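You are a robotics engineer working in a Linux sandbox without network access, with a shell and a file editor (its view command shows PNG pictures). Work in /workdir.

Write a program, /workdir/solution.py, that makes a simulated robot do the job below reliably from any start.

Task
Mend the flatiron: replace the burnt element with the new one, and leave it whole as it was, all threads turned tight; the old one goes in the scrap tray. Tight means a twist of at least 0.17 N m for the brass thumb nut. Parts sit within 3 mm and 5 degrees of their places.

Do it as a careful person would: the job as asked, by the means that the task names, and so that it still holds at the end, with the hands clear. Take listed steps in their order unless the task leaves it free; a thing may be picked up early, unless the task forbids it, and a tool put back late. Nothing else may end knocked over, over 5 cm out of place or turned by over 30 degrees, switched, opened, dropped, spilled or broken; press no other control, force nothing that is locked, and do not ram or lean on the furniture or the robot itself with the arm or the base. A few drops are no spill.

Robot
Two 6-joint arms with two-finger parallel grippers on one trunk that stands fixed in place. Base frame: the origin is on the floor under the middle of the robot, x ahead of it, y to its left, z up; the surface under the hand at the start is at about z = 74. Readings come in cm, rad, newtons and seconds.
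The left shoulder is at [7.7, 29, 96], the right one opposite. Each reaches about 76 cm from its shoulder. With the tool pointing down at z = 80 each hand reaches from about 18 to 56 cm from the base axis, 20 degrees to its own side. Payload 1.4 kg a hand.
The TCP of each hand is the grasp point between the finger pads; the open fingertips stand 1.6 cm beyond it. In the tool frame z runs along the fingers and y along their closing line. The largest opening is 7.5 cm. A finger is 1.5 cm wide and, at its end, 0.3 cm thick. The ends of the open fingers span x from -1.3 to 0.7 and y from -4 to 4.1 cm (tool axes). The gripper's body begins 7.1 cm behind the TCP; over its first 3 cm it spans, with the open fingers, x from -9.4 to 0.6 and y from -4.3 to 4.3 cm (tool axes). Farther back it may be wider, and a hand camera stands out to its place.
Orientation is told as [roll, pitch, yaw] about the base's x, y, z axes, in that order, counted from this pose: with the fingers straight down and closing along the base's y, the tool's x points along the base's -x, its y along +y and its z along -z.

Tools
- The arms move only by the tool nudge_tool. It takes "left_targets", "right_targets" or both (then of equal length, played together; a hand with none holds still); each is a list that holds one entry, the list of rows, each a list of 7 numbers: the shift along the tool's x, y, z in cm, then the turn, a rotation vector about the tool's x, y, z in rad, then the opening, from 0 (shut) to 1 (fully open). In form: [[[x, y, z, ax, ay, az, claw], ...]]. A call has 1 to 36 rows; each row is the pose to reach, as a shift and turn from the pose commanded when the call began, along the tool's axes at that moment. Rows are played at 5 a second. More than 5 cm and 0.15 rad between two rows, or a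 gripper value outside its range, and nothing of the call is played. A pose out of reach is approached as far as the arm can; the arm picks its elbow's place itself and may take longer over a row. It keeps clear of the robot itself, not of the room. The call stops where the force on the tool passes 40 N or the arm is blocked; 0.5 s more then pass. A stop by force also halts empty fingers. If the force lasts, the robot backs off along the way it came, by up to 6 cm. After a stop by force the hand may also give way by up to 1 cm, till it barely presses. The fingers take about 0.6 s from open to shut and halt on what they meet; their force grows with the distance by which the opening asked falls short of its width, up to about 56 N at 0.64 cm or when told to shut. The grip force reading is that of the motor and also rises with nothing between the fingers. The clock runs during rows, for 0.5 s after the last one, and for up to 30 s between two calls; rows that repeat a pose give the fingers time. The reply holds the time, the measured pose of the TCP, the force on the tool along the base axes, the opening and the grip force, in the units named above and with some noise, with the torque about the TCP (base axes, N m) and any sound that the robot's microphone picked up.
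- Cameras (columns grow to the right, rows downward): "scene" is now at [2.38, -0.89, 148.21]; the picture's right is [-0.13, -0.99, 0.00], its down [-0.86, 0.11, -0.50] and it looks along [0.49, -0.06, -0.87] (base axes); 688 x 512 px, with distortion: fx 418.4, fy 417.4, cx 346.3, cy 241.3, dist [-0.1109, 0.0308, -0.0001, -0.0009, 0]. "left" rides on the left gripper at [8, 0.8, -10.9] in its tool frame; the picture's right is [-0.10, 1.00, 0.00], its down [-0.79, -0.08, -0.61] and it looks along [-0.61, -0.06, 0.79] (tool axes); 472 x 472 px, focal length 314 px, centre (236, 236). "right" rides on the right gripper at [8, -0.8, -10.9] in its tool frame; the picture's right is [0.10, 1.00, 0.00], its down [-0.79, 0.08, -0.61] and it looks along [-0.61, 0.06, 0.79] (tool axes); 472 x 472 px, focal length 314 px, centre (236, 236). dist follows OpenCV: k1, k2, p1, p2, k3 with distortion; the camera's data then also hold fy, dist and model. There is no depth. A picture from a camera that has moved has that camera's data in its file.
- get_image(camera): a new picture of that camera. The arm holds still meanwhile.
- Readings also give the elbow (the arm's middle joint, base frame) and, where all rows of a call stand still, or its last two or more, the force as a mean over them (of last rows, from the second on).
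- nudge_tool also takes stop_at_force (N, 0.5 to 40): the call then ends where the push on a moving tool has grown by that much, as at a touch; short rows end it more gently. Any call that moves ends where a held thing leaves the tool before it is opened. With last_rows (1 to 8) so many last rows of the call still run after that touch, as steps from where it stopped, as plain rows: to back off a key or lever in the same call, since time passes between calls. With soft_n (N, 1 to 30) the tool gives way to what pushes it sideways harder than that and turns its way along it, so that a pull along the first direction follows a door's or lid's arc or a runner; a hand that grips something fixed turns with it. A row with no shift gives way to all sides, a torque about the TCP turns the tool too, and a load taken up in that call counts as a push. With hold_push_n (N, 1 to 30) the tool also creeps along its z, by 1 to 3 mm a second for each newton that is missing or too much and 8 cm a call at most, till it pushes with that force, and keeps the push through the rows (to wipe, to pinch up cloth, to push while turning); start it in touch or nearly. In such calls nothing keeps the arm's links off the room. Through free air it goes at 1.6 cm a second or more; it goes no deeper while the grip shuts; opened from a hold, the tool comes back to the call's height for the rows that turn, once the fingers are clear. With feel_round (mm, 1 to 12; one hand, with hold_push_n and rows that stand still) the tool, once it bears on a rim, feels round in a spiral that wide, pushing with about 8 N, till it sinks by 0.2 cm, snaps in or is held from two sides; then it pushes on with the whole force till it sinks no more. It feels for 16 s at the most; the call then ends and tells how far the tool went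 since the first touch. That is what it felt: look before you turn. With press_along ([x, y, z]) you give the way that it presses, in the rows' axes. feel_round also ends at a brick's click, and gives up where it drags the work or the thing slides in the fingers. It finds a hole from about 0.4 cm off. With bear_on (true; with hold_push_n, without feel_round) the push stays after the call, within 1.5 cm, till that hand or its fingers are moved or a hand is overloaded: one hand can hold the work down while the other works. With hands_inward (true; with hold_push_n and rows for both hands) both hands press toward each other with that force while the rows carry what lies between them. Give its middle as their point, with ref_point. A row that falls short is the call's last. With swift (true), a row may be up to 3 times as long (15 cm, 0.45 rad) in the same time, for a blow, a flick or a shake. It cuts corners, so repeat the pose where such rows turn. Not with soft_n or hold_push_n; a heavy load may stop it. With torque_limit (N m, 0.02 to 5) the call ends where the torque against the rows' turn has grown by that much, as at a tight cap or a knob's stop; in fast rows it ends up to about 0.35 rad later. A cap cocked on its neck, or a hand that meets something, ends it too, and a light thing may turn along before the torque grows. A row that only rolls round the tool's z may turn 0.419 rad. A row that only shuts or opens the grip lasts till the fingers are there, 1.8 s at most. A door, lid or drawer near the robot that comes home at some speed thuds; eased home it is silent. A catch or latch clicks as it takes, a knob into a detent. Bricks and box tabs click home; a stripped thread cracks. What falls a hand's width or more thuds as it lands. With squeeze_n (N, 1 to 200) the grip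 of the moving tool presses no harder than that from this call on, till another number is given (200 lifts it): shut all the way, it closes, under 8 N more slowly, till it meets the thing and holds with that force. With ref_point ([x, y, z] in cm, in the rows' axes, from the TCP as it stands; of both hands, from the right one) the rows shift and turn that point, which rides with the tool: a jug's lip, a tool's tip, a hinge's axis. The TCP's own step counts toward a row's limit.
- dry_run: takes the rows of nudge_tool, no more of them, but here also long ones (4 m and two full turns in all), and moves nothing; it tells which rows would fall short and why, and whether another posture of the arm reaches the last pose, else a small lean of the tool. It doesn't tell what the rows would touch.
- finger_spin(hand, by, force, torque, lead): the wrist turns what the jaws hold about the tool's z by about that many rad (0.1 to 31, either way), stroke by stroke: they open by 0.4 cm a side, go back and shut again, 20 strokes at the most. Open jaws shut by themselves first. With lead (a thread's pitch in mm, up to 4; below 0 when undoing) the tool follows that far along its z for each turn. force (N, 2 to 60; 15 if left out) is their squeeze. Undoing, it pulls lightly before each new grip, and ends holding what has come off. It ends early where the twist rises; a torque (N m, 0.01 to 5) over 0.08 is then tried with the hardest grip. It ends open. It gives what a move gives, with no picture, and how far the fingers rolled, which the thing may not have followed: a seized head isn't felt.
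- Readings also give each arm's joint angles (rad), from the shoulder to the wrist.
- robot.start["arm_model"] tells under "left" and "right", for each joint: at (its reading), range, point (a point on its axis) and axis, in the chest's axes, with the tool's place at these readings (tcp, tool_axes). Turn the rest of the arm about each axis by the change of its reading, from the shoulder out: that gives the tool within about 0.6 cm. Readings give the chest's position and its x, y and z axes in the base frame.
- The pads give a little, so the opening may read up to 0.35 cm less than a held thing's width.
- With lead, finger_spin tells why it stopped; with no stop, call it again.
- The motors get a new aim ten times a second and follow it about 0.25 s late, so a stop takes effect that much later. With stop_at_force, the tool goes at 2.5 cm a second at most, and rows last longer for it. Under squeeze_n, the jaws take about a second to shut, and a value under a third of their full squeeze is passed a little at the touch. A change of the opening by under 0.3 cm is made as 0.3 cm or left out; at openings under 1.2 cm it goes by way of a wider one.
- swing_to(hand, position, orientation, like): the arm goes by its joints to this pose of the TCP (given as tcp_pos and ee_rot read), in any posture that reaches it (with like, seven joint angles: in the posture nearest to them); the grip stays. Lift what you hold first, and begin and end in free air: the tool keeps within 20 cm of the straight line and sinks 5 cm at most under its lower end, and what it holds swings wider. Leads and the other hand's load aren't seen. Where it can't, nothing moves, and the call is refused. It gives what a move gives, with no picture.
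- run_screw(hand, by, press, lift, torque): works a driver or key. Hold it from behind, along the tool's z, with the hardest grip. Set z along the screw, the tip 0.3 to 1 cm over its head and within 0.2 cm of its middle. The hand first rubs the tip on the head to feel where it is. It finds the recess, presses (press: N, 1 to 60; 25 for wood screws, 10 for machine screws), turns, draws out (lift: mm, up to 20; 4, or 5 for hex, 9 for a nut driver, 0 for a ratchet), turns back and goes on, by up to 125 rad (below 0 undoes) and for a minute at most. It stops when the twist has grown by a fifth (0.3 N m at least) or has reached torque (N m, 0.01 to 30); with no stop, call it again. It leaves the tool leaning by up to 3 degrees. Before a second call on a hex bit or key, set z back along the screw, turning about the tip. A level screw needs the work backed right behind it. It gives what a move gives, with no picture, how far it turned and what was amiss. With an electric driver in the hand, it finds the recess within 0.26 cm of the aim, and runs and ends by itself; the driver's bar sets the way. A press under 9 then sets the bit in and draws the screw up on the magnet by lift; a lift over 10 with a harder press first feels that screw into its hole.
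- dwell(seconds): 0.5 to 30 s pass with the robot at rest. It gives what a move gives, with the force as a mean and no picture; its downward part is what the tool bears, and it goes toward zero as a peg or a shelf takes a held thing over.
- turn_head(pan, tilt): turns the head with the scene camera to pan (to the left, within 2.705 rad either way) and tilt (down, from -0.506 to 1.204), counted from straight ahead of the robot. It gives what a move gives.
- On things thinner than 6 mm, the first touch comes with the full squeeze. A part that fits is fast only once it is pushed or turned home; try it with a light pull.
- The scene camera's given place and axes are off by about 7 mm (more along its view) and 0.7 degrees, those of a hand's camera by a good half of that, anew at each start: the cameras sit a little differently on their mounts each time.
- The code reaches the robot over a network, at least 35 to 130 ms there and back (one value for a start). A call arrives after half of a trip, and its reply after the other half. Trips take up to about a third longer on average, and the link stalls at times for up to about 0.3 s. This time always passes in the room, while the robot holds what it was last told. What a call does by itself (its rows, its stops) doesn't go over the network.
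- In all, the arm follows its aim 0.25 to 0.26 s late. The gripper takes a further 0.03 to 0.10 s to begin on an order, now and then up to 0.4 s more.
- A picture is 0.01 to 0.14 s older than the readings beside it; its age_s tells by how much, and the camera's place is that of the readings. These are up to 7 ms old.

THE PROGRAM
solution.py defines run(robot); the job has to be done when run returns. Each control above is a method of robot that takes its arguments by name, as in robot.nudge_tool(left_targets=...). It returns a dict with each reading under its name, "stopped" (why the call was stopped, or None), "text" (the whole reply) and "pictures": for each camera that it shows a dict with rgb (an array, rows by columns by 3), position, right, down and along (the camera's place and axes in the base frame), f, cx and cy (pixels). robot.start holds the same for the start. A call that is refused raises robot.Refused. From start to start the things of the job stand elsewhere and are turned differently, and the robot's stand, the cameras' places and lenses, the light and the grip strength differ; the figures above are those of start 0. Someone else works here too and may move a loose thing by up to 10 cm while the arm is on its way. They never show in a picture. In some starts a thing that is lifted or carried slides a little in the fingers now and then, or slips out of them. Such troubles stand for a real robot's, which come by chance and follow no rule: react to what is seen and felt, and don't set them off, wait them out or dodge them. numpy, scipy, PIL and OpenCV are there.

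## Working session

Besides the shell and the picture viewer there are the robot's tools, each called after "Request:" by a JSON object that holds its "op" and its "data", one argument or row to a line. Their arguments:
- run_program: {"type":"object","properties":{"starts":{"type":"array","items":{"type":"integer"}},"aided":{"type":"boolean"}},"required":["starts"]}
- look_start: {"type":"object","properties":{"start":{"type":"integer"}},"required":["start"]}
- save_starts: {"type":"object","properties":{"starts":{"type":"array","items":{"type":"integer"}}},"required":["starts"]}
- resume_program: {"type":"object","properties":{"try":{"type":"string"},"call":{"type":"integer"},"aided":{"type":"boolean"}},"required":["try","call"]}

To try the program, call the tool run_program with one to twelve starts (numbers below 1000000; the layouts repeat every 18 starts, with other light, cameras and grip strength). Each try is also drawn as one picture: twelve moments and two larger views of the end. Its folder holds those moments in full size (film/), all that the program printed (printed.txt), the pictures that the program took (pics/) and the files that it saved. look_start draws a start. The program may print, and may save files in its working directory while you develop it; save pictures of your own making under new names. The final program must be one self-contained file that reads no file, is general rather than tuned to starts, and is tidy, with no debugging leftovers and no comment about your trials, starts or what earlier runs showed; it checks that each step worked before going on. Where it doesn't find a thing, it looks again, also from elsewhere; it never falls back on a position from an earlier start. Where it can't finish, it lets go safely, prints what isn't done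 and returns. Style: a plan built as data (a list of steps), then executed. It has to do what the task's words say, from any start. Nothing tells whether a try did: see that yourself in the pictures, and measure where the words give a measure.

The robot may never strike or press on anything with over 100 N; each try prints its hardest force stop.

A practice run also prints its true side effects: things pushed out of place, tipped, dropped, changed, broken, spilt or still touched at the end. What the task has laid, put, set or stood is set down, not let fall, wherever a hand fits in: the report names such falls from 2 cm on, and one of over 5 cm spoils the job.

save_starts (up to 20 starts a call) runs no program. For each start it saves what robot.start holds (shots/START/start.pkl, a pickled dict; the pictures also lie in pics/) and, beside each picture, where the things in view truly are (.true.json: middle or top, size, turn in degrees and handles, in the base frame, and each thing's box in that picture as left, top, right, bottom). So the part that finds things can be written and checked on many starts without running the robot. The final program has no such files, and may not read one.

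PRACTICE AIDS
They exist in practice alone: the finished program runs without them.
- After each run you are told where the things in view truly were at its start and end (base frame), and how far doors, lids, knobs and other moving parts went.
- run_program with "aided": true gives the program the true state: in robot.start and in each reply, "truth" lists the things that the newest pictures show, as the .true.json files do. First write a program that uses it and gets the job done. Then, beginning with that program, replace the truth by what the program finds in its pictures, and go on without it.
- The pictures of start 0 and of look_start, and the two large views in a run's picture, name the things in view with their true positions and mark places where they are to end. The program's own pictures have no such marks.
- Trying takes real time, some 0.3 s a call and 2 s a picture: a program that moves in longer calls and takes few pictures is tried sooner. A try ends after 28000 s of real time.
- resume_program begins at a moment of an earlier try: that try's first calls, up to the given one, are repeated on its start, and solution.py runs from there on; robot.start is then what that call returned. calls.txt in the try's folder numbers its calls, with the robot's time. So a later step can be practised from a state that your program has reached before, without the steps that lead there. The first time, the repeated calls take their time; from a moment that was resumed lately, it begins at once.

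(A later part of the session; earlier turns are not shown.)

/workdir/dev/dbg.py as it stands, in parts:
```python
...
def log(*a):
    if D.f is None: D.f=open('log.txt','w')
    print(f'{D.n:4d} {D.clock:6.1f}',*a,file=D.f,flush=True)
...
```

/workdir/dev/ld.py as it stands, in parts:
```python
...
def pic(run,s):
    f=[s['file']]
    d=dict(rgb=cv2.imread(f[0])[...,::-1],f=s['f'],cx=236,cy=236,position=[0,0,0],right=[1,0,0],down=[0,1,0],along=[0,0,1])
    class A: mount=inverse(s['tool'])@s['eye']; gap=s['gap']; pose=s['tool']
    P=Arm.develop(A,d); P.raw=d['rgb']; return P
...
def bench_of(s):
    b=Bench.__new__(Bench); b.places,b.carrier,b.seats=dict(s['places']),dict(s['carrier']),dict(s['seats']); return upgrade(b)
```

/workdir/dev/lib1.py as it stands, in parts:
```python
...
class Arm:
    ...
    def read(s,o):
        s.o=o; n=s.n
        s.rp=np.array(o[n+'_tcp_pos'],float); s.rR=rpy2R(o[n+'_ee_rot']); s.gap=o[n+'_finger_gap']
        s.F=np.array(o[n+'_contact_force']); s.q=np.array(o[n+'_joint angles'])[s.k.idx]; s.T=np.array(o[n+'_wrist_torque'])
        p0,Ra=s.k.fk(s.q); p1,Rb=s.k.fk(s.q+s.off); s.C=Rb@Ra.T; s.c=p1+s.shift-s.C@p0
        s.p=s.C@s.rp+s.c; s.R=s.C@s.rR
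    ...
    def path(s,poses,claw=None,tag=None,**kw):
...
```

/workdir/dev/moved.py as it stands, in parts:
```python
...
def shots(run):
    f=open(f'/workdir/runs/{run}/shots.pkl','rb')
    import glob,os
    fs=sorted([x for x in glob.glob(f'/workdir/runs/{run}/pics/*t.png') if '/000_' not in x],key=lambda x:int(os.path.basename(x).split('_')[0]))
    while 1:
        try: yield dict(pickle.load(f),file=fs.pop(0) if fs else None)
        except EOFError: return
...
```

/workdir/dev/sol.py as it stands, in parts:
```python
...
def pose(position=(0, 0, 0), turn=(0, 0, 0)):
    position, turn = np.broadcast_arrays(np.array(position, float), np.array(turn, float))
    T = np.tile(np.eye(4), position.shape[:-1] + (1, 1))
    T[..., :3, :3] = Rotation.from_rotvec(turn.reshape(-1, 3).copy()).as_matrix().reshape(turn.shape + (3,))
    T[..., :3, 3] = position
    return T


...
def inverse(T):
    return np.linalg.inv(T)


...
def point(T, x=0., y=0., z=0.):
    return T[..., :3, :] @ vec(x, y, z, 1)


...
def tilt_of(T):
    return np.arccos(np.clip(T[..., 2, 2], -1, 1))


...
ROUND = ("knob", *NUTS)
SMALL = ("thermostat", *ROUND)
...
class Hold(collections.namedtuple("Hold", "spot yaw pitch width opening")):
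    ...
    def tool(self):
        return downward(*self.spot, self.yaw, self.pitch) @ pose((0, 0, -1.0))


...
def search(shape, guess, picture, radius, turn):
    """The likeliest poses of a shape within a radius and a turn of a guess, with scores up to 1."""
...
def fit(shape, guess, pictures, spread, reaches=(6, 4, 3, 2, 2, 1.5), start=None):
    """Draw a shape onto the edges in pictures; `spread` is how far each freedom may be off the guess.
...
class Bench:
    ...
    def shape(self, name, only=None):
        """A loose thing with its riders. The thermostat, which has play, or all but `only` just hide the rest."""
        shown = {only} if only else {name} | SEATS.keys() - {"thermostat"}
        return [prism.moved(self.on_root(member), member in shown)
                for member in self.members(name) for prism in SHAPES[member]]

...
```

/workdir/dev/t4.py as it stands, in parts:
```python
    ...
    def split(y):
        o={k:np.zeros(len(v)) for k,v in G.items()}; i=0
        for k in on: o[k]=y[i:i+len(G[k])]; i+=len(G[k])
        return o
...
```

```bash
cd /workdir; cat > dev/t42.py <<'EOF'
import re,glob,numpy as np,collections,sys
C=collections.Counter()
for f in sorted(glob.glob('/workdir/runs/02[2-9]_start*/log.txt')):
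    L=open(f).read().split('\n')
    for i,l in enumerate(L):
        m=re.search(r'^\s*(\d+).*GRASP (.+?) d \[(.*?)\]\[(.*?)\] nom \[(.*?)\]\[(.*?)\] share \[(.*?)\] .* t\[(.*?)\]',l)
        if not m: continue
        d,r,n,nr,sh,t=(np.array(m[k].split(),float) for k in range(3,9)); C[m[2]]+=1
        if abs(r[1])>2.5 or abs(d[2])>.25:
            T=[re.search(r'\] (\S+) (\d+) \[',x) for x in L[i+1:i+3] if ' T ' in x]
            print(f.split('/')[-2],m[1],m[2],'d',d,r[1],'est tilt',np.linalg.norm(t).round(1),'true',[x[2] for x in T if x],'sh',sh[0],sh.max(),len(sh))
print(C)
EOF
python dev/t42.py
```

```text
022_start77 296 handle d [ 0.08 -0.04  0.41] -0.6 est tilt 0.9 true ['1'] sh 0.93 0.93 1
022_start77 575 cover d [0.05 0.   0.28] 0.5 est tilt 0.8 true ['1'] sh 0.86 0.86 1
022_start82 400 new element d [-0.16 -0.08  0.53] -2.1 est tilt 2.0 true ['4'] sh 0.81 0.81 1
022_start84 544 cover d [0.04 0.03 0.37] -0.2 est tilt 0.4 true ['1'] sh 0.88 0.88 1
022_start84 625 handle d [ 0.2  -0.07  0.83] 0.5 est tilt 0.5 true ['1'] sh 0.37 0.93 4
022_start89 399 new element d [ 0.03 -0.12  0.28] 0.6 est tilt 2.1 true ['2'] sh 0.81 0.81 1
022_start89 534 cover d [0.08 0.07 0.5 ] 0.3 est tilt 0.8 true ['2'] sh 0.87 0.87 1
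023_start93 299 handle d [-0.35 -0.    0.32] -1.2 est tilt 1.7 true ['0'] sh 0.87 0.87 1
023_start93 399 new element d [0.12 0.04 0.13] -3.0 est tilt 4.7 true ['0', '0'] sh 0.78 0.78 1
023_start93 401 new element d [-0.05 -0.07 -0.06] 3.0 est tilt 3.7 true ['4', '0'] sh 0.88 0.88 1
023_start93 898 burnt element d [ 0.22  0.14 -0.3 ] 1.0 est tilt 2.0 true ['0', '0'] sh 0.82 0.82 1
023_start93 901 burnt element d [ 0.08 -0.12  0.35] -0.2 est tilt 1.6 true ['0', '5'] sh 0.8 0.8 1
023_start93 955 burnt element d [-0.27 -0.08  0.27] 0.4 est tilt 0.9 true ['0', '3'] sh 0.75 0.75 1
023_start95 402 new element d [-0.15  0.03  0.38] -2.5 est tilt 3.1 true ['3'] sh 0.7 0.82 18
023_start97 594 knob d [ 0.27 -0.06 -0.03] -5.8 est tilt 5.7 true ['17'] sh 0.5 0.67 18
025_start110 528 thermostat d [-0.32  0.04  0.41] -0.2 est tilt 0.3 true ['0'] sh 0.55 0.9 10
025_start110 582 thermostat d [-0.27  0.11  0.42] -1.2 est tilt 2.2 true ['1'] sh 0.67 0.83 18
025_start110 655 cover d [-0.35  0.    0.06] -4.6 est tilt 4.6 true ['5'] sh 0.89 0.89 1
025_start110 1499 handle d [ 0.07 -0.05  0.48] -0.5 est tilt 0.3 true ['1'] sh 0.65 0.91 4
025_start110 1539 front nut d [ 0.04 -0.02  0.4 ] 0.1 est tilt 1.5 true ['0', '1'] sh 0.6 0.75 18
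025_start110 1657 rear nut d [ 0.76 -0.03 -0.03] 5.9 est tilt 7.6 true ['1', '0'] sh 0.43 0.65 18
025_start110 1664 rear nut d [-0.52 -0.01  0.5 ] -5.6 est tilt 5.2 true ['6', '0'] sh 0.62 0.76 18
025_start113 474 new element d [-0.07 -0.02  0.39] -2.1 est tilt 1.9 true ['3', '0'] sh 0.83 0.83 1
025_start119 344 cover d [ 0.06 -0.01  0.5 ] 0.1 est tilt 0.5 true ['0'] sh 0.84 0.84 1
025_start122 622 thermostat d [ 0.14 -0.02 -0.02] 4.1 est tilt 4.2 true ['0'] sh 0.62 0.97 3
025_start124 569 thermostat d [ 0.13 -0.01 -0.04] 3.8 est tilt 4.2 true ['2'] sh 0.71 0.98 3
026_start125 864 burnt element d [ 0.14  0.02 -0.28] -0.4 est tilt 0.6 true ['0', '0'] sh 0.93 0.93 1
026_start126 502 thermostat d [0.18 0.04 0.03] 5.7 est tilt 5.6 true ['1'] sh 0.69 0.86 3
026_start126 523 thermostat d [ 0.17 -0.05  0.05] 5.8 est tilt 5.3 true ['0'] sh 0.63 0.89 3
026_start126 775 thermostat d [ 0.15 -0.02  0.02] 5.7 est tilt 5.6 true ['1'] sh 0.67 0.87 3
026_start127 798 burnt element d [-0.05  0.07  0.37] 2.3 est tilt 2.9 true ['0', '0'] sh 0.71 0.84 18
026_start128 421 new element d [ 0.1  -0.03  0.09] -3.2 est tilt 3.6 true ['0', '0'] sh 0.81 0.81 1
026_start128 424 new element d [-0.07 -0.08 -0.05] 2.9 est tilt 4.0 true ['4', '0'] sh 0.84 0.84 1
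026_start128 521 thermostat d [-0.26  0.02  0.44] -0.2 est tilt 0.4 true ['0'] sh 0.58 1.0 10
026_start128 866 front nut d [-0.12 -0.02  0.26] 0.1 est tilt 37.1 true ['0', '40'] sh 1.0 1.0 1
026_start129 512 thermostat d [ 0.23 -0.03  0.35] 0.1 est tilt 0.9 true ['0'] sh 0.58 0.7 18
026_start129 515 thermostat d [-0.2   0.   -0.04] 5.6 est tilt 5.6 true ['1'] sh 0.51 0.91 3
026_start129 539 thermostat d [ 0.17 -0.01  0.02] 5.5 est tilt 5.7 true ['2'] sh 0.56 0.87 3
026_start130 407 new element d [ 0.08 -0.1   0.13] -4.4 est tilt 5.2 true ['0', '0'] sh 0.72 0.72 1
026_start130 443 new element d [-0.08  0.07 -0.16] 4.5 est tilt 5.8 true ['6', '0'] sh 0.89 0.89 1
026_start130 1060 front nut d [-0.01  0.16  0.47] 5.6 est tilt 57.0 true ['0', '90'] sh 0.49 0.86 6
026_start132 577 thermostat d [-0.28  0.02  0.44] -0.0 est tilt 0.6 true ['1'] sh 0.6 0.89 10
026_start132 693 cover d [0.06 0.01 0.54] 0.0 est tilt 0.1 true ['0'] sh 0.76 0.76 1
026_start133 411 new element d [ 0.28 -0.01 -0.39] 1.5 est tilt 2.0 true ['0'] sh 0.68 0.8 18
026_start133 508 plate d [-0.07  0.    0.29] -1.1 est tilt 1.1 true ['0', '2'] sh 0.97 0.97 1
026_start133 546 thermostat d [-0.31 -0.01  0.44] -0.0 est tilt 0.6 true ['0'] sh 0.67 0.84 10
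026_start133 904 burnt element d [ 0.07 -0.03 -0.38] 1.5 est tilt 1.6 true ['0', '1'] sh 0.79 0.79 1
026_start133 972 front nut d [-0.25  0.02  0.26] 0.3 est tilt 37.1 true ['0', '40'] sh 0.95 0.95 1
026_start134 503 thermostat d [ 0.18 -0.01  0.04] 5.6 est tilt 6.3 true ['0'] sh 0.61 0.95 3
026_start134 526 thermostat d [ 0.12 -0.    0.02] 5.7 est tilt 6.1 true ['0'] sh 0.68 0.91 3
Counter({'knob': 405, 'thermostat': 277, 'front nut': 245, 'plate': 230, 'cover': 213, 'rear nut': 194, 'handle': 187, 'new element': 184, 'soleplate': 141, 'burnt element': 78})
```

```bash
cd /workdir; cat dev/moved.py | head -30; python - <<'EOF'
import cv2,glob,numpy as np
fs=[glob.glob(f'runs/{r}/o{n:04d}_grasp*')[0] for r,n in [('026_start130',407),('026_start128',421),('023_start93',399),('026_start134',503),('026_start128',521),('026_start133',411)]]
ims=[cv2.resize(cv2.imread(f),(600,600)) for f in fs]
cv2.imwrite('view/m.png',np.vstack([np.hstack(ims[:3]),np.hstack(ims[3:])]))
EOF
```

```text
# when did the leaflet / board / tray move
import sys,pickle,numpy as np
def shots(run):
    f=open(f'/workdir/runs/{run}/shots.pkl','rb')
    import glob,os
    fs=sorted([x for x in glob.glob(f'/workdir/runs/{run}/pics/*t.png') if '/000_' not in x],key=lambda x:int(os.path.basename(x).split('_')[0]))
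    while 1:
        try: yield dict(pickle.load(f),file=fs.pop(0) if fs else None)
        except EOFError: return
if __name__=='__main__':
  for run in sys.argv[1:]:
    last={}
    for s in shots(run):
        for t in s['truth'] or []:
            if t['name'] in('iron leaflet','iron repair board','scrap tray'):
                c=np.array(t['centre']); l=last.get(t['name'])
                if l and np.abs(c-l[0]).max()>.15: print(run,t['name'],l[1],'->',s['n'],s['step'],l[0],c)
                last[t['name']]=(c,s['n'])
```

View /workdir/view/m.png

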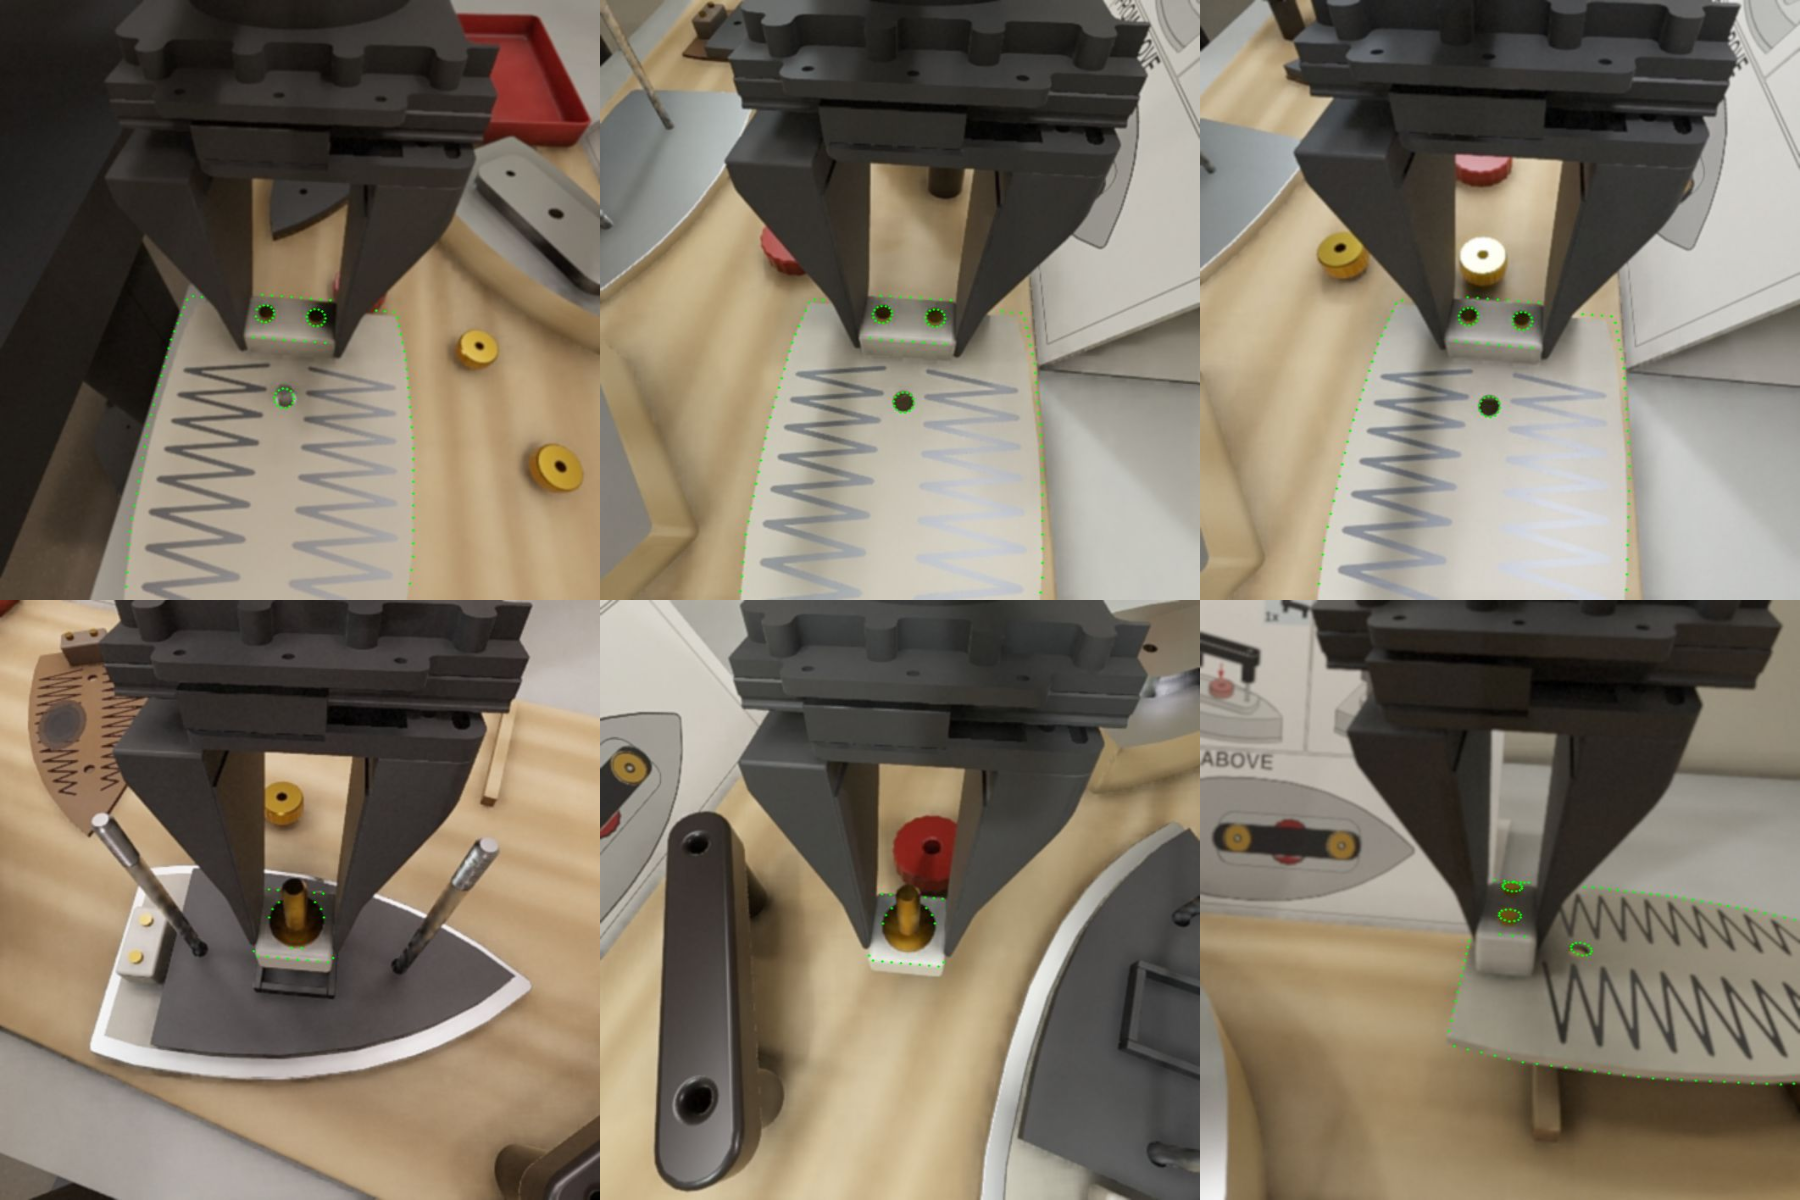

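```bash
cd /workdir; cat dev/src/20_shapes.py | sed -n 1,110p; nproc; free -g | head -2; cat > dev/t43.py <<'EOF'
# replay check_grasp chains: python t43.py name variant...
import os; os.environ['OMP_NUM_THREADS']='1'
from ld import *
import re
def chains(name,runs):
    for run in runs:
        G={int(l.split()[0]) for l in open(f'/workdir/runs/{run}/log.txt') if ' GRASP '+name in l}; c=[]
        for s in [*shots(run),dict(held=None)]:
            if s['held']==name and s['n'] in G and s['file']: c.append(s)
            elif c and s['held']!=name: yield run,c; c=[]
def true_tilt(s,name,T):
    ts=[t for t in s['truth'] or [] if name.split()[-1] in t['name'] and ('element' not in name or name in t['name'])]
    return min(ts,key=lambda t:np.linalg.norm(np.array(t['centre'])-point(T)))['tilt'] if ts else np.nan
RUNS=sorted(os.path.basename(os.path.dirname(f)) for f in glob.glob('/workdir/runs/02[2-9]_start*/shots.pkl'))
def old(shape,name,tool,grasp,P):
    spread = [0.3, 0.3, 0.03, 0.01, 0.01, 1e-4] if name in SMALL else [0.3, 0.3, 0.1, 0.03, 0.03, 0.03]
    trials = []
    for x, z, turn in itertools.product((0, -0.5, 0.5), (0, 0.4), (0, -0.1, 0.1)):
        guess = tool @ pose((x, 0, z + 1), (0, turn, 0)) @ pose((0, 0, -1)) @ grasp
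        T, share, _ = fit(shape, guess, [P], spread, (12, 8, 6, 4, 3, 2, 2))
        edge_on = name not in ROUND and point(inverse(T) @ P.eye)[2] < 1.5
        trials.append((0 if edge_on else share - 0.12 * bool(trials), T))
        if trials[-1][0] > 0.72: break
    return max(trials, key=lambda trial: trial[0])
def evaluate(name,variants,limit=4,show=2.2):
    E={k:[] for k in variants}
    for run,c in chains(name,RUNS):
        c=c[:limit]; Ps=[pic(run,s) for s in c]
        for k,f in variants.items():
            g=c[0]['grasp']
            for i,(s,P) in enumerate(zip(c,Ps)):
                sh,T=f(bench_of(s).shape(name),name,s['tool'],g,P)
                if sh>.4: g=inverse(s['tool'])@T
                T=s['tool']@g; e=np.degrees(tilt_of(T))-true_tilt(s,name,T); E[k].append((e,sh,*point(g)-point(c[0]['grasp']),run,s['n']))
    for k,v in E.items():
        a=np.array([x[:5] for x in v]); print(name,k,len(v),'tilt rms',np.sqrt(np.nanmean(a[:,0]**2)).round(2),'share',np.percentile(a[:,1],[2,10,50]),'sd',a[:,2:].std(0),[(x[5][1:3]+x[5][8:],x[6],round(x[0],1)) for x in v if abs(x[0])>show][:9])
    return E
EOF
cd dev; cat > /tmp/a.py <<'EOF'
import sys; sys.path.insert(0,'/workdir/dev')
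from t43 import *
def mk(sp,reaches):
    def f(shape,name,tool,grasp,P):
        return max(((s,T) for T,s,_ in (fit(shape,tool@grasp,[P],sp,r) for r in reaches)),key=lambda t:t[0])
    return f
W=(12,8,6,4,3,2,2); N=(5,4,3,2,2)
evaluate('new element',dict(old=old,narrow=mk([.3,.3,.1,.03,.03,.03],[N]),both=mk([.3,.3,.1,.03,.03,.03],[N,W]),tight=mk([.3,.3,.1,.003,.003,.03],[W]),tight2=mk([.3,.03,.1,.001,.003,.003],[W]),tb=mk([.3,.03,.1,.002,.005,.005],[W,N])))
EOF
time python /tmp/a.py
```

```text
# ------------------------------------------------------------------------------------ shapes

def disc(x, y, radius):
    angles = np.arange(20) * np.pi / 10
    return np.c_[x + radius * np.cos(angles), y + radius * np.sin(angles)]


def slab(x, y, length, width, corner=0.):
    """A rectangle with rounded corners."""
    arc = np.linspace(0, np.pi / 2, 6) if corner else vec(0)
    return np.vstack([
        vec(x + sx * (length / 2 - corner), y + sy * (width / 2 - corner))
        + corner * np.c_[np.cos(arc + k * np.pi / 2), np.sin(arc + k * np.pi / 2)]
        for k, (sx, sy) in enumerate([(1, 1), (-1, 1), (-1, -1), (1, -1)])])


def boat(stations, half_widths):
    side = np.c_[stations, half_widths]
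    return np.vstack([side * [1, -1], side[::-1]])


class Prism:
    """A convex upright prism; without height it is a mark or the mouth of a hole.

    Its `edges` are those that show in a picture: the far and the near rim of the top,
    the foot, and the upright sides. `shade` is the look of its top.
    """

    def __init__(self, outline, bottom, top, edges="far near foot sides", shade=None):
        self.outline, self.bottom, self.top, self.edges, self.shade = outline, bottom, top, edges, shade
        sides = np.roll(outline, -1, 0) - outline
        lengths = np.linalg.norm(sides, axis=1)
        self.normals = unit(sides)[:, ::-1] * [1, -1]
        self.limits = (self.normals * outline).sum(1)
        count = int(np.clip(lengths.sum() / 0.35, 14, 200))
        along = (np.arange(count) + 0.5) * lengths.sum() / count
        self.side = np.searchsorted(np.cumsum(lengths), along)
        self.tangents = np.c_[unit(sides)[self.side], np.zeros(count)]
        rest = along - (np.cumsum(lengths) - lengths)[self.side]
        self.rim = outline[self.side] + rest[:, None] * self.tangents[:, :2]

    def outside(self, points):
        """How far points lie outside the outline."""
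        return (points[..., :2] @ self.normals.T - self.limits).max(-1)

    def contour(self, eye):
        """Points of the edges that face an eye or stand out against the background, with tangents."""
        ahead = self.normals @ eye[:2] - self.limits
        height = self.top - self.bottom
        rim = np.c_[self.rim, np.full(len(self.rim), self.top)]
        wall = ahead[self.side] * height / ((eye - rim) ** 2).sum(1)
        top = np.where(wall > 0, "near" in self.edges, "far" in self.edges)
        foot = ((wall > 0.008) | (eye[2] < self.bottom)) & ("foot" in self.edges)
        points, tangents = [rim[top], rim[foot] - [0, 0, height]], [self.tangents[top], self.tangents[foot]]
        if "sides" in self.edges:
            heights = np.arange(self.bottom + 0.2, self.top - 0.1, 0.3)
            for corner in self.outline[(ahead > 0) != np.roll(ahead > 0, 1)]:
                points.append(np.c_[np.tile(corner, (len(heights), 1)), heights])
                tangents.append(np.tile([0., 0, 1], (len(heights), 1)))
        return np.vstack(points), np.vstack(tangents)

    def hides(self, points, eye):
        normals = np.vstack([np.c_[self.normals, np.zeros(len(self.normals))], [0, 0, 1], [0, 0, -1]])
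        room = np.r_[self.limits, self.top, -self.bottom] - 0.02 - points @ normals.T
        rate = (eye - points) @ normals.T + 1e-9
        enter = np.where(rate < 0, room / rate, 0).max(1)
        return enter < np.where(rate > 0, room / rate, 1).min(1)

    def moved(self, T, shown=True):
        outline = self.outline @ flat(yaw=yaw_of(T))[:2, :2].T + T[:2, 3]
        return Prism(outline, self.bottom + T[2, 3], self.top + T[2, 3], *([self.edges, self.shade] if shown else [""]))

    def corners(self):
        return np.array([(x, y, z) for x, y in self.outline for z in (self.bottom, self.top)])

    def face(self):
        """Points spread over the top."""
        middle, rim = self.rim.mean(0), self.rim[::len(self.rim) // 10]
        spots = np.vstack([middle + share * (rim - middle) for share in (0.5, 0.8)])
        return np.c_[spots, np.full(len(spots), self.top)]


class Wire:
    """A chain of straight edges that hides nothing."""

    def __init__(self, corners):
        legs = [np.linspace(a, b, 5 + int(np.linalg.norm(b - a) / 0.2))[1:-1] for a, b in zip(corners, corners[1:])]
        self.points = np.vstack(legs)
        self.tangents = unit(np.vstack([np.gradient(leg, axis=0) for leg in legs]))

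    def contour(self, eye):
        return self.points, self.tangents

    def hides(self, points, eye):
        return np.zeros(len(points), bool)


def hidden(shape, points, eye):
    return np.any([prism.hides(points, eye) for prism in shape], axis=0)


def contour(shape, eye):
    """The edge points of a list of prisms that an eye can see, and their tangents."""
    points, tangents = (np.vstack(column) for column in zip(*(prism.contour(eye) for prism in shape)))
    seen = ~hidden(shape, points, eye)
    return points[seen], tangents[seen]
2
               total        used        free      shared  buff/cache   available
Mem:               3           0           3           0           0           3
new element old 165 tilt rms 1.03 share [0.67 0.76 0.87] sd [0.1  0.06 0.14] [('22t89', 396, np.float64(3.1)), ('23t107', 400, np.float64(3.1)), ('23t93', 399, np.float64(4.7)), ('23t95', 399, np.float64(2.8)), ('26t125', 393, np.float64(4.0)), ('26t128', 421, np.float64(3.6)), ('26t130', 407, np.float64(5.2))]
new element narrow 165 tilt rms 0.81 share [0.62 0.76 0.87] sd [0.09 0.07 0.11] [('22t77', 398, np.float64(2.7)), ('22t82', 400, np.float64(-3.1)), ('22t89', 396, np.float64(2.9)), ('23t107', 400, np.float64(2.8)), ('26t125', 393, np.float64(2.4))]
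new element both 165 tilt rms 0.87 share [0.67 0.79 0.88] sd [0.1  0.06 0.13] [('22t77', 398, np.float64(2.7)), ('22t89', 396, np.float64(3.1)), ('23t107', 400, np.float64(3.1)), ('23t95', 399, np.float64(2.8)), ('23t95', 402, np.float64(-2.6)), ('26t125', 393, np.float64(4.0))]
new element tight 165 tilt rms 0.72 share [0.62 0.79 0.87] sd [0.08 0.07 0.09] [('22t82', 400, np.float64(-3.8)), ('22t82', 414, np.float64(3.7)), ('25t113', 474, np.float64(-2.8))]
new element tight2 165 tilt rms 0.73 share [0.55 0.75 0.87] sd [0.08 0.05 0.08] [('22t82', 400, np.float64(-3.7)), ('22t82', 414, np.float64(3.6)), ('25t113', 474, np.float64(-2.9))]
new element tb 165 tilt rms 0.71 share [0.63 0.78 0.87] sd [0.07 0.05 0.08] [('22t82', 400, np.float64(-3.7)), ('22t82', 414, np.float64(3.5)), ('25t113', 474, np.float64(-2.9))]
real	0m23.823s
user	0m22.658s
sys	0m0.367s
```

```bash
cd /workdir/dev; sed -i 's/round(x\[0\],1))/float(round(x[0],1)))/' t43.py; cat > /tmp/a.py <<'EOF'
import sys; sys.path.insert(0,'/workdir/dev')
from t43 import *
W=(12,8,6,4,3,2,2); N=(5,4,3,2,2); M=(8,6,4,3,2,2)
def mk(sp,r,turns=(0,),bonus=.05,enough=.9,xs=(0,),zs=(0,)):
    def f(shape,name,tool,grasp,P):
        trials=[]
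        for x,z,turn in itertools.product(xs,zs,turns):
            T,s,_=fit(shape,tool@pose((x,0,z+1),(0,turn,0))@pose((0,0,-1))@grasp,[P],sp,r); trials.append((s-bonus*bool(trials),T))
            if trials[-1][0]>enough: break
        return max(trials,key=lambda t:t[0])
    return f
evaluate('new element',dict(a=mk([.3,.3,.1,.006,.006,.03],W),b=mk([.3,.3,.1,.01,.01,.03],W),c=mk([.3,.1,.1,.003,.01,.01],W),d=mk([.3,.1,.1,.003,.01,.01],M),e=mk([.3,.3,.1,.01,.01,.03],M),
 f=mk([.3,.3,.1,.004,.004,.03],W,(0,-.06,.06),zs=(0,.4)),g=mk([.3,.3,.1,.004,.004,.03],M,(0,-.06,.06),zs=(0,.4)),h=mk([.3,.3,.1,.007,.007,.03],M,(0,-.06,.06),.08,.8,zs=(0,.4))))
EOF
time python /tmp/a.py
```

```text
new element a 165 tilt rms 0.67 share [0.64 0.77 0.87] sd [0.09 0.07 0.09] [('22t82', 400, -3.7), ('22t82', 414, 3.3), ('25t113', 474, -2.8)]
new element b 165 tilt rms 0.71 share [0.62 0.78 0.87] sd [0.1  0.06 0.1 ] [('22t82', 400, -3.7), ('23t95', 402, -2.4)]
new element c 165 tilt rms 0.67 share [0.61 0.79 0.87] sd [0.08 0.06 0.1 ] [('22t82', 400, -3.5), ('22t82', 408, -2.6)]
new element d 165 tilt rms 0.65 share [0.59 0.78 0.87] sd [0.07 0.06 0.1 ] [('22t82', 400, -3.6), ('22t82', 408, -2.5)]
new element e 165 tilt rms 0.7 share [0.66 0.78 0.87] sd [0.09 0.06 0.11] [('22t82', 400, -3.7)]
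new element f 165 tilt rms 0.59 share [0.75 0.81 0.87] sd [0.1  0.06 0.13] [('25t113', 445, 2.6)]
new element g 165 tilt rms 0.66 share [0.74 0.8  0.87] sd [0.09 0.06 0.14] [('23t95', 399, 3.2), ('23t97', 394, 2.5), ('25t113', 445, 2.6)]
new element h 165 tilt rms 0.57 share [0.69 0.8  0.87] sd [0.08 0.06 0.13] []
real	0m34.892s
user	0m34.621s
sys	0m0.194s
```

```bash
cd /workdir/dev; cat >> t43.py <<'EOF'
W=(12,8,6,4,3,2,2); N=(5,4,3,2,2); M=(8,6,4,3,2,2)
def mk(sp,r,turns=(0,),bonus=.05,enough=.9,xs=(0,),zs=(0,)):
    def f(shape,name,tool,grasp,P):
        trials=[]
        for x,z,turn in itertools.product(xs,zs,turns):
            T,s,_=fit(shape,tool@pose((x,0,z+1),(0,turn,0))@pose((0,0,-1))@grasp,[P],sp,r)
            edge_on = name not in ROUND and point(inverse(T) @ P.eye)[2] < 1.5
            trials.append((0 if edge_on else s-bonus*bool(trials),T))
            if trials[-1][0]>enough: break
        return max(trials,key=lambda t:t[0])
    return f
EOF
cat > /tmp/a.py <<'EOF'
import sys; sys.path.insert(0,'/workdir/dev')
from t43 import *
sp=[.3,.3,.1,.007,.007,.03]
for n in sys.argv[1:]:
    evaluate(n,dict(old=old,h=mk(sp,M,(0,-.06,.06),.08,.8,(0,-.4,.4),(0,.4)),i=mk(sp,M,(0,-.06,.06),.1,.78,(0,-.4,.4),(0,.4,.8)),j=mk(sp,W,(0,-.06,.06),.1,.78,(0,-.5,.5),(0,.4))))
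EOF
(python /tmp/a.py "new element" plate cover > /tmp/o1 &  python /tmp/a.py handle "burnt element" soleplate > /tmp/o2; wait); cat /tmp/o1 /tmp/o2
```

```text
new element old 165 tilt rms 1.03 share [0.67 0.76 0.87] sd [0.1  0.06 0.14] [('22t89', 396, 3.1), ('23t107', 400, 3.1), ('23t93', 399, 4.7), ('23t95', 399, 2.8), ('26t125', 393, 4.0), ('26t128', 421, 3.6), ('26t130', 407, 5.2)]
new element h 165 tilt rms 0.56 share [0.72 0.8  0.87] sd [0.09 0.06 0.13] []
new element i 165 tilt rms 0.53 share [0.7  0.79 0.87] sd [0.08 0.06 0.13] []
new element j 165 tilt rms 0.56 share [0.72 0.79 0.87] sd [0.09 0.06 0.12] [('26t125', 393, 2.5)]
plate old 210 tilt rms 0.6 share [0.88 0.91 0.97] sd [0.08 0.03 0.07] []
plate h 210 tilt rms 0.57 share [0.88 0.91 0.97] sd [0.07 0.03 0.07] []
plate i 210 tilt rms 0.57 share [0.88 0.91 0.97] sd [0.07 0.03 0.07] []
plate j 210 tilt rms 0.57 share [0.88 0.91 0.97] sd [0.07 0.03 0.07] []
cover old 196 tilt rms 0.58 share [0.76 0.79 0.84] sd [0.07 0.03 0.11] []
cover h 196 tilt rms 0.56 share [0.76 0.79 0.84] sd [0.07 0.03 0.11] []
cover i 196 tilt rms 0.56 share [0.76 0.79 0.84] sd [0.07 0.03 0.11] []
cover j 196 tilt rms 0.56 share [0.76 0.79 0.84] sd [0.07 0.03 0.11] []
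handle old 167 tilt rms 0.59 share [0.8  0.84 0.9 ] sd [0.08 0.04 0.14] []
handle h 167 tilt rms 0.5 share [0.8  0.84 0.9 ] sd [0.07 0.03 0.14] []
handle i 167 tilt rms 0.5 share [0.8  0.84 0.9 ] sd [0.07 0.03 0.14] []
handle j 167 tilt rms 0.49 share [0.8  0.84 0.9 ] sd [0.08 0.03 0.13] []
burnt element old 78 tilt rms 1.16 share [0.71 0.74 0.84] sd [0.12 0.07 0.14] [('23t93', 901, -3.4), ('23t93', 952, 2.3), ('26t127', 798, 2.9)]
burnt element h 78 tilt rms 1.18 share [0.7  0.75 0.85] sd [0.1  0.07 0.19] [('23t93', 901, -2.8), ('25t109', 1081, 3.3), ('25t121', 1049, 3.8), ('26t127', 798, 4.3), ('26t132', 965, 3.8)]
burnt element i 78 tilt rms 0.93 share [0.7  0.74 0.85] sd [0.1  0.06 0.12] [('23t93', 901, -2.8), ('23t93', 921, -2.7), ('25t121', 1049, 3.8)]
burnt element j 78 tilt rms 1.07 share [0.71 0.75 0.82] sd [0.13 0.06 0.15] [('23t93', 901, -2.8), ('23t93', 921, -2.4), ('25t121', 1049, 4.0), ('26t127', 798, 4.3)]
soleplate old 141 tilt rms 0.53 share [0.72 0.74 0.8 ] sd [0.08 0.04 0.04] []
soleplate h 141 tilt rms 0.53 share [0.71 0.75 0.8 ] sd [0.08 0.04 0.04] []
soleplate i 141 tilt rms 0.53 share [0.71 0.75 0.8 ] sd [0.08 0.04 0.04] []
soleplate j 141 tilt rms 0.53 share [0.72 0.74 0.8 ] sd [0.08 0.04 0.04] []
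```

```bash
cd /workdir/dev; cat > /tmp/a.py <<'EOF'
import sys; sys.path.insert(0,'/workdir/dev')
from t43 import *
sp=[.3,.3,.03,.007,.007,1e-4]
V=dict(old=old,i=mk(sp,M,(0,),.1,.78,(0,-.4,.4),(0,.4,.8)),k=mk(sp,M,(0,),.1,.78,(0,-.3,.3),(0,.4,.8)),j=mk(sp,W,(0,),.1,.78,(0,-.4,.4),(0,.4,.8)))
for n in sys.argv[1:]:
    E=evaluate(n,V,show=4)
    for k,v in E.items(): print('   ',k,'z jumps',[(x[5][1:3]+x[5][8:],x[6],float(round(x[4],2))) for x in v if abs(x[4])>.25][:12])
EOF
(python /tmp/a.py "knob" thermostat > /tmp/o1 &  python /tmp/a.py "front nut" "rear nut" > /tmp/o2; wait); cat /tmp/o1 /tmp/o2 | cut -c1-330
```

```text
knob old 214 tilt rms 3.35 share [0.62 0.88 0.97] sd [0.07 0.03 0.02] [('23t105', 598, -19.1), ('23t105', 601, -19.7), ('23t90', 561, -19.3), ('23t90', 564, -15.9), ('23t93', 575, -19.3), ('23t93', 578, -18.6), ('23t97', 594, -11.3), ('23t97', 597, -10.4)]
knob i 214 tilt rms 3.4 share [0.62 0.87 0.97] sd [0.08 0.03 0.06] [('23t105', 598, -19.0), ('23t105', 601, -19.7), ('23t90', 561, -19.3), ('23t90', 564, -15.8), ('23t93', 575, -19.2), ('23t93', 578, -18.6), ('23t97', 594, -16.7), ('23t97', 597, -5.7)]
knob k 214 tilt rms 3.4 share [0.62 0.87 0.97] sd [0.08 0.03 0.06] [('23t105', 598, -19.0), ('23t105', 601, -19.7), ('23t90', 561, -19.3), ('23t90', 564, -15.9), ('23t93', 575, -19.2), ('23t93', 578, -18.6), ('23t97', 594, -16.7), ('23t97', 597, -5.7)]
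knob j 214 tilt rms 3.4 share [0.61 0.88 0.97] sd [0.07 0.03 0.06] [('23t105', 598, -19.1), ('23t105', 601, -19.7), ('23t90', 561, -19.3), ('23t90', 564, -15.8), ('23t93', 575, -19.2), ('23t93', 578, -18.6), ('23t97', 594, -16.7), ('23t97', 597, -5.6)]
    old z jumps []
    i z jumps [('23t90', 564, 0.39), ('23t97', 597, 0.79)]
    k z jumps [('23t90', 564, 0.39), ('23t97', 597, 0.78)]
    j z jumps [('23t97', 597, 0.79)]
thermostat old 94 tilt rms 2.43 share [0.72 0.74 0.84] sd [0.17 0.03 0.16] [('25t122', 622, 5.7), ('26t126', 502, 4.5), ('26t126', 523, 5.3), ('26t126', 527, -4.4), ('26t126', 538, -4.4), ('26t126', 775, 4.6), ('26t126', 780, -4.2), ('26t126', 785, -5.6), ('26t129', 515, 4.6)]
thermostat i 94 tilt rms 0.96 share [0.73 0.78 0.88] sd [0.13 0.03 0.21] []
thermostat k 94 tilt rms 0.96 share [0.75 0.78 0.88] sd [0.13 0.03 0.21] []
thermostat j 94 tilt rms 0.94 share [0.72 0.74 0.86] sd [0.16 0.03 0.21] []
    old z jumps [('25t109', 682, 0.44), ('25t109', 690, 0.44), ('25t109', 692, 0.43), ('25t110', 528, 0.43), ('25t110', 531, 0.42), ('25t121', 579, 0.37), ('25t121', 582, 0.38), ('25t121', 587, 0.37), ('25t121', 589, 0.37), ('26t128', 521, 0.44), ('26t129', 512, 0.35), ('26t129', 515, 0.31)]
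    i z jumps [('25t110', 528, 0.41), ('25t110', 531, 0.41), ('25t121', 558, 0.36), ('25t121', 579, 0.38), ('25t121', 582, 0.38), ('25t121', 587, 0.37), ('25t121', 589, 0.37), ('25t122', 593, 0.43), ('25t122', 597, 0.43), ('25t124', 523, 0.39), ('25t124', 526, 0.39), ('26t125', 553, 0.42)]
    k z jumps [('25t110', 528, 0.4), ('25t110', 531, 0.39), ('25t121', 558, 0.36), ('25t121', 579, 0.38), ('25t121', 582, 0.38), ('25t121', 587, 0.37), ('25t121', 589, 0.37), ('25t122', 593, 0.41), ('25t122', 597, 0.41), ('25t124', 523, 0.39), ('25t124', 526, 0.39), ('26t125', 553, 0.4)]
    j z jumps [('25t109', 682, 0.43), ('25t109', 690, 0.42), ('25t109', 692, 0.41), ('25t110', 528, 0.41), ('25t110', 531, 0.41), ('25t121', 558, 0.36), ('25t121', 579, 0.38), ('25t121', 582, 0.38), ('25t121', 587, 0.37), ('25t121', 589, 0.37), ('25t122', 593, 0.43), ('25t122', 597, 0.43)]
front nut old 207 tilt rms 0.86 share [0.62 0.72 0.88] sd [0.09 0.05 0.09] [('26t130', 1060, 5.6), ('26t130', 1063, 5.3)]
front nut i 207 tilt rms 0.67 share [0.62 0.72 0.89] sd [0.12 0.05 0.19] []
front nut k 207 tilt rms 0.67 share [0.62 0.72 0.88] sd [0.12 0.05 0.19] []
front nut j 207 tilt rms 0.67 share [0.62 0.72 0.88] sd [0.1  0.04 0.09] []
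    old z jumps [('26t128', 866, 0.26), ('26t128', 868, 0.37), ('26t128', 969, 0.25), ('26t130', 1060, 0.47), ('26t130', 1063, 0.52), ('26t131', 1078, 0.29), ('26t131', 1129, 0.3), ('26t133', 972, 0.26), ('26t133', 974, 0.31), ('26t133', 1152, 0.36)]
    i z jumps [('26t128', 866, 0.25), ('26t128', 868, 0.38), ('26t129', 1170, 0.36), ('26t130', 1060, 1.37), ('26t130', 1063, 2.11), ('26t131', 1036, 0.32), ('26t131', 1038, 0.32), ('26t131', 1078, 0.28), ('26t131', 1129, 0.29), ('26t133', 972, 0.27), ('26t133', 974, 0.31), ('26t133', 1152, 0.36)]
    k z jumps [('26t128', 866, 0.25), ('26t128', 868, 0.38), ('26t129', 1170, 0.36), ('26t130', 1060, 1.37), ('26t130', 1063, 2.11), ('26t131', 1036, 0.32), ('26t131', 1038, 0.32), ('26t131', 1078, 0.28), ('26t131', 1129, 0.29), ('26t133', 972, 0.27), ('26t133', 974, 0.31), ('26t133', 1152, 0.36)]
    j z jumps [('26t128', 866, 0.25), ('26t128', 868, 0.36), ('26t128', 969, 0.25), ('26t130', 1060, 0.49), ('26t130', 1063, 0.5), ('26t131', 1036, 0.32), ('26t131', 1038, 0.32), ('26t131', 1078, 0.28), ('26t131', 1129, 0.29), ('26t133', 972, 0.27), ('26t133', 974, 0.31), ('26t133', 1152, 0.35)]
rear nut old 144 tilt rms 0.62 share [0.63 0.7  0.85] sd [0.11 0.03 0.01] []
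rear nut i 144 tilt rms 0.61 share [0.64 0.7  0.85] sd [0.11 0.03 0.01] []
rear nut k 144 tilt rms 0.61 share [0.64 0.7  0.85] sd [0.11 0.03 0.01] []
rear nut j 144 tilt rms 0.61 share [0.64 0.7  0.85] sd [0.11 0.03 0.01] []
    old z jumps []
    i z jumps []
    k z jumps []
    j z jumps []
```

```bash
cd /workdir; ls dev/src; cat dev/ed.py; cat dev/build.sh; grep -n "def check_grasp" -A75 dev/src/60_looking.py
```

```text
00_head.py
10_geometry.py
20_shapes.py
25_parts.py
30_vision.py
40_arm.py
45_calibration.py
50_bench.py
60_looking.py
70_handling.py
80_plan.py
import glob
def sub(f,a,b,n=1):
    f=glob.glob(f'/workdir/dev/src/{f}*')[0] if not f.startswith(('dev','/')) else f
    s=open(f).read(); assert a in s,(f,a); open(f,'w').write(s.replace(a,b,n))
#!/bin/sh
cd /workdir; cat dev/src/[0-9]*.py > dev/sol.py
135:def check_grasp(bench, arm):
136-    """See how the held thing lies in the fingers."""
137-    if abs(arm.gap - arm.hold.width) > 0.5:
138-        raise Trouble(f"the {arm.held} has slipped")
139-    shape, picture = bench.shape(arm.held), arm.photograph()
140-    spread = [0.3, 0.3, 0.03, 0.01, 0.01, 1e-4] if arm.held in SMALL else [0.3, 0.3, 0.1, 0.03, 0.03, 0.03]
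141-    trials = []
142-    for x, z, turn in itertools.product((0, -0.5, 0.5), (0, 0.4), (0, -0.1, 0.1)):
143-        guess = arm.pose @ pose((x, 0, z + 1), (0, turn, 0)) @ pose((0, 0, -1)) @ arm.grasp
144-        T, share, _ = fit(shape, guess, [picture], spread, (12, 8, 6, 4, 3, 2, 2))
145-        edge_on = arm.held not in ROUND and point(inverse(T) @ picture.eye)[2] < 1.5
146-        trials.append((0 if edge_on else share - 0.12 * bool(trials), T))
147-        if trials[-1][0] > 0.72:
148-            break
149-    share, T = max(trials, key=lambda trial: trial[0])
150-    if share > 0.4:
151-        arm.grasp = inverse(arm.pose) @ T
152-    return picture
153-
154-
155-def sits(bench, name, pictures):
156-    """Whether pictures show a part in its seat."""
157-    place, seat = bench.places["soleplate"], bench.on_root(name)
158-    spread = [0.3, 0.3, 0.3] + [1e-4 if name in SMALL else 0.02] * 3
159-    T, share, _ = fit(bench.shape("soleplate", name), place, pictures, spread)
160-    off = step_between(place @ seat, T @ seat)
161-    return share > 0.55 and np.linalg.norm(off[:3]) < 0.4 and np.linalg.norm(off[3:]) < 0.08
162-
163-
164-def element_clings(arm, picture):
165-    """Whether the terminal block of the burnt element shows at the heel of the held plate."""
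166-    block = [prism.moved(UNDER_PLATE) for prism in SHAPES["burnt element"][1:4]]
167-    return fit(block, picture.tool @ arm.grasp, [picture], [0.2, 0.2, 0.1, 0.01, 0.01, 0.02])[1] > 0.5
168-
169-
170-def shade_share(name, place, pictures):
171-    """How much of a part's top at this place has the part's shade in the pictures."""
172-    top = SHAPES[name][0]
173-    return np.mean([shade_map(picture.sample(picture.project(apply(place, top.face()))), top.shade,
174-                              picture.brightness()) for picture in pictures])
175-
176-
177-def find_lost(bench, arm, name):
178-    """A part that is lost over the studs may be in or on its seat; else it lies on the board."""
179-    lying = bench.pose_of(name)
180-    if bench.on_iron(name, lying, 3):
181-        pictures = views(bench, arm, "soleplate", 2, 1.5)
182-        bench.attach(name, height=np.clip((bench.seats[name] - SEATS[name])[2, 3], 0, THREAD))
183-        if (recognise(bench, "soleplate", pictures, 4, 0.2) and sits(bench, name, pictures)
184-                and shade_share(name, bench.pose_of(name), pictures) > 0.4):
185-            return
186-        bench.detach(name)
187-        if name == "knob" and shade_share(name, raised(bench.pose_of(name), 0.4), pictures) > 0.6:
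188-            return
189-        bench.places[name] = lying
190-    locate(bench, arm, name)
191-
192-
193-# ------------------------------------------------------------------------------------ survey
194-
195-def find_things(bench):
196-    """Find the board and what lies on it with the head's camera."""
197-    picture, guess = overview(bench), flat(42, -10, FLOOR, -np.pi / 2)
198-    for name, height, radius, turn in [("board", 0, 30, np.pi / 2), ("soleplate", 0, 42, np.pi),
199-                                       ("tray", 0, 45, np.pi / 2), ("new element", STICK_HEIGHT, 45, np.pi)]:
200-        ranges = [(bench.places[name], 4, 0.1)] if name in bench.places else []
201-        if not any(recognise(bench, name, [picture], *extent, LYING, level(middle, FLOOR + height))
202-                   for middle, *extent in [*ranges, (guess, radius, turn)]):
203-            pan, tilt = bench.robot.start["head pan, tilt"] + bench.random.uniform(-0.15, 0.15, 2)
204-            bench.robot.turn_head(pan=float(pan), tilt=float(tilt))
205-            raise Trouble(f"the {name} is not to be seen")
206-        guess = bench.places["board"] = level(bench.places["board"], FLOOR)
207-    bench.places["sticks"] = level(bench.places["new element"], FLOOR)
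208-
209-
210-def clear_view(bench):
```

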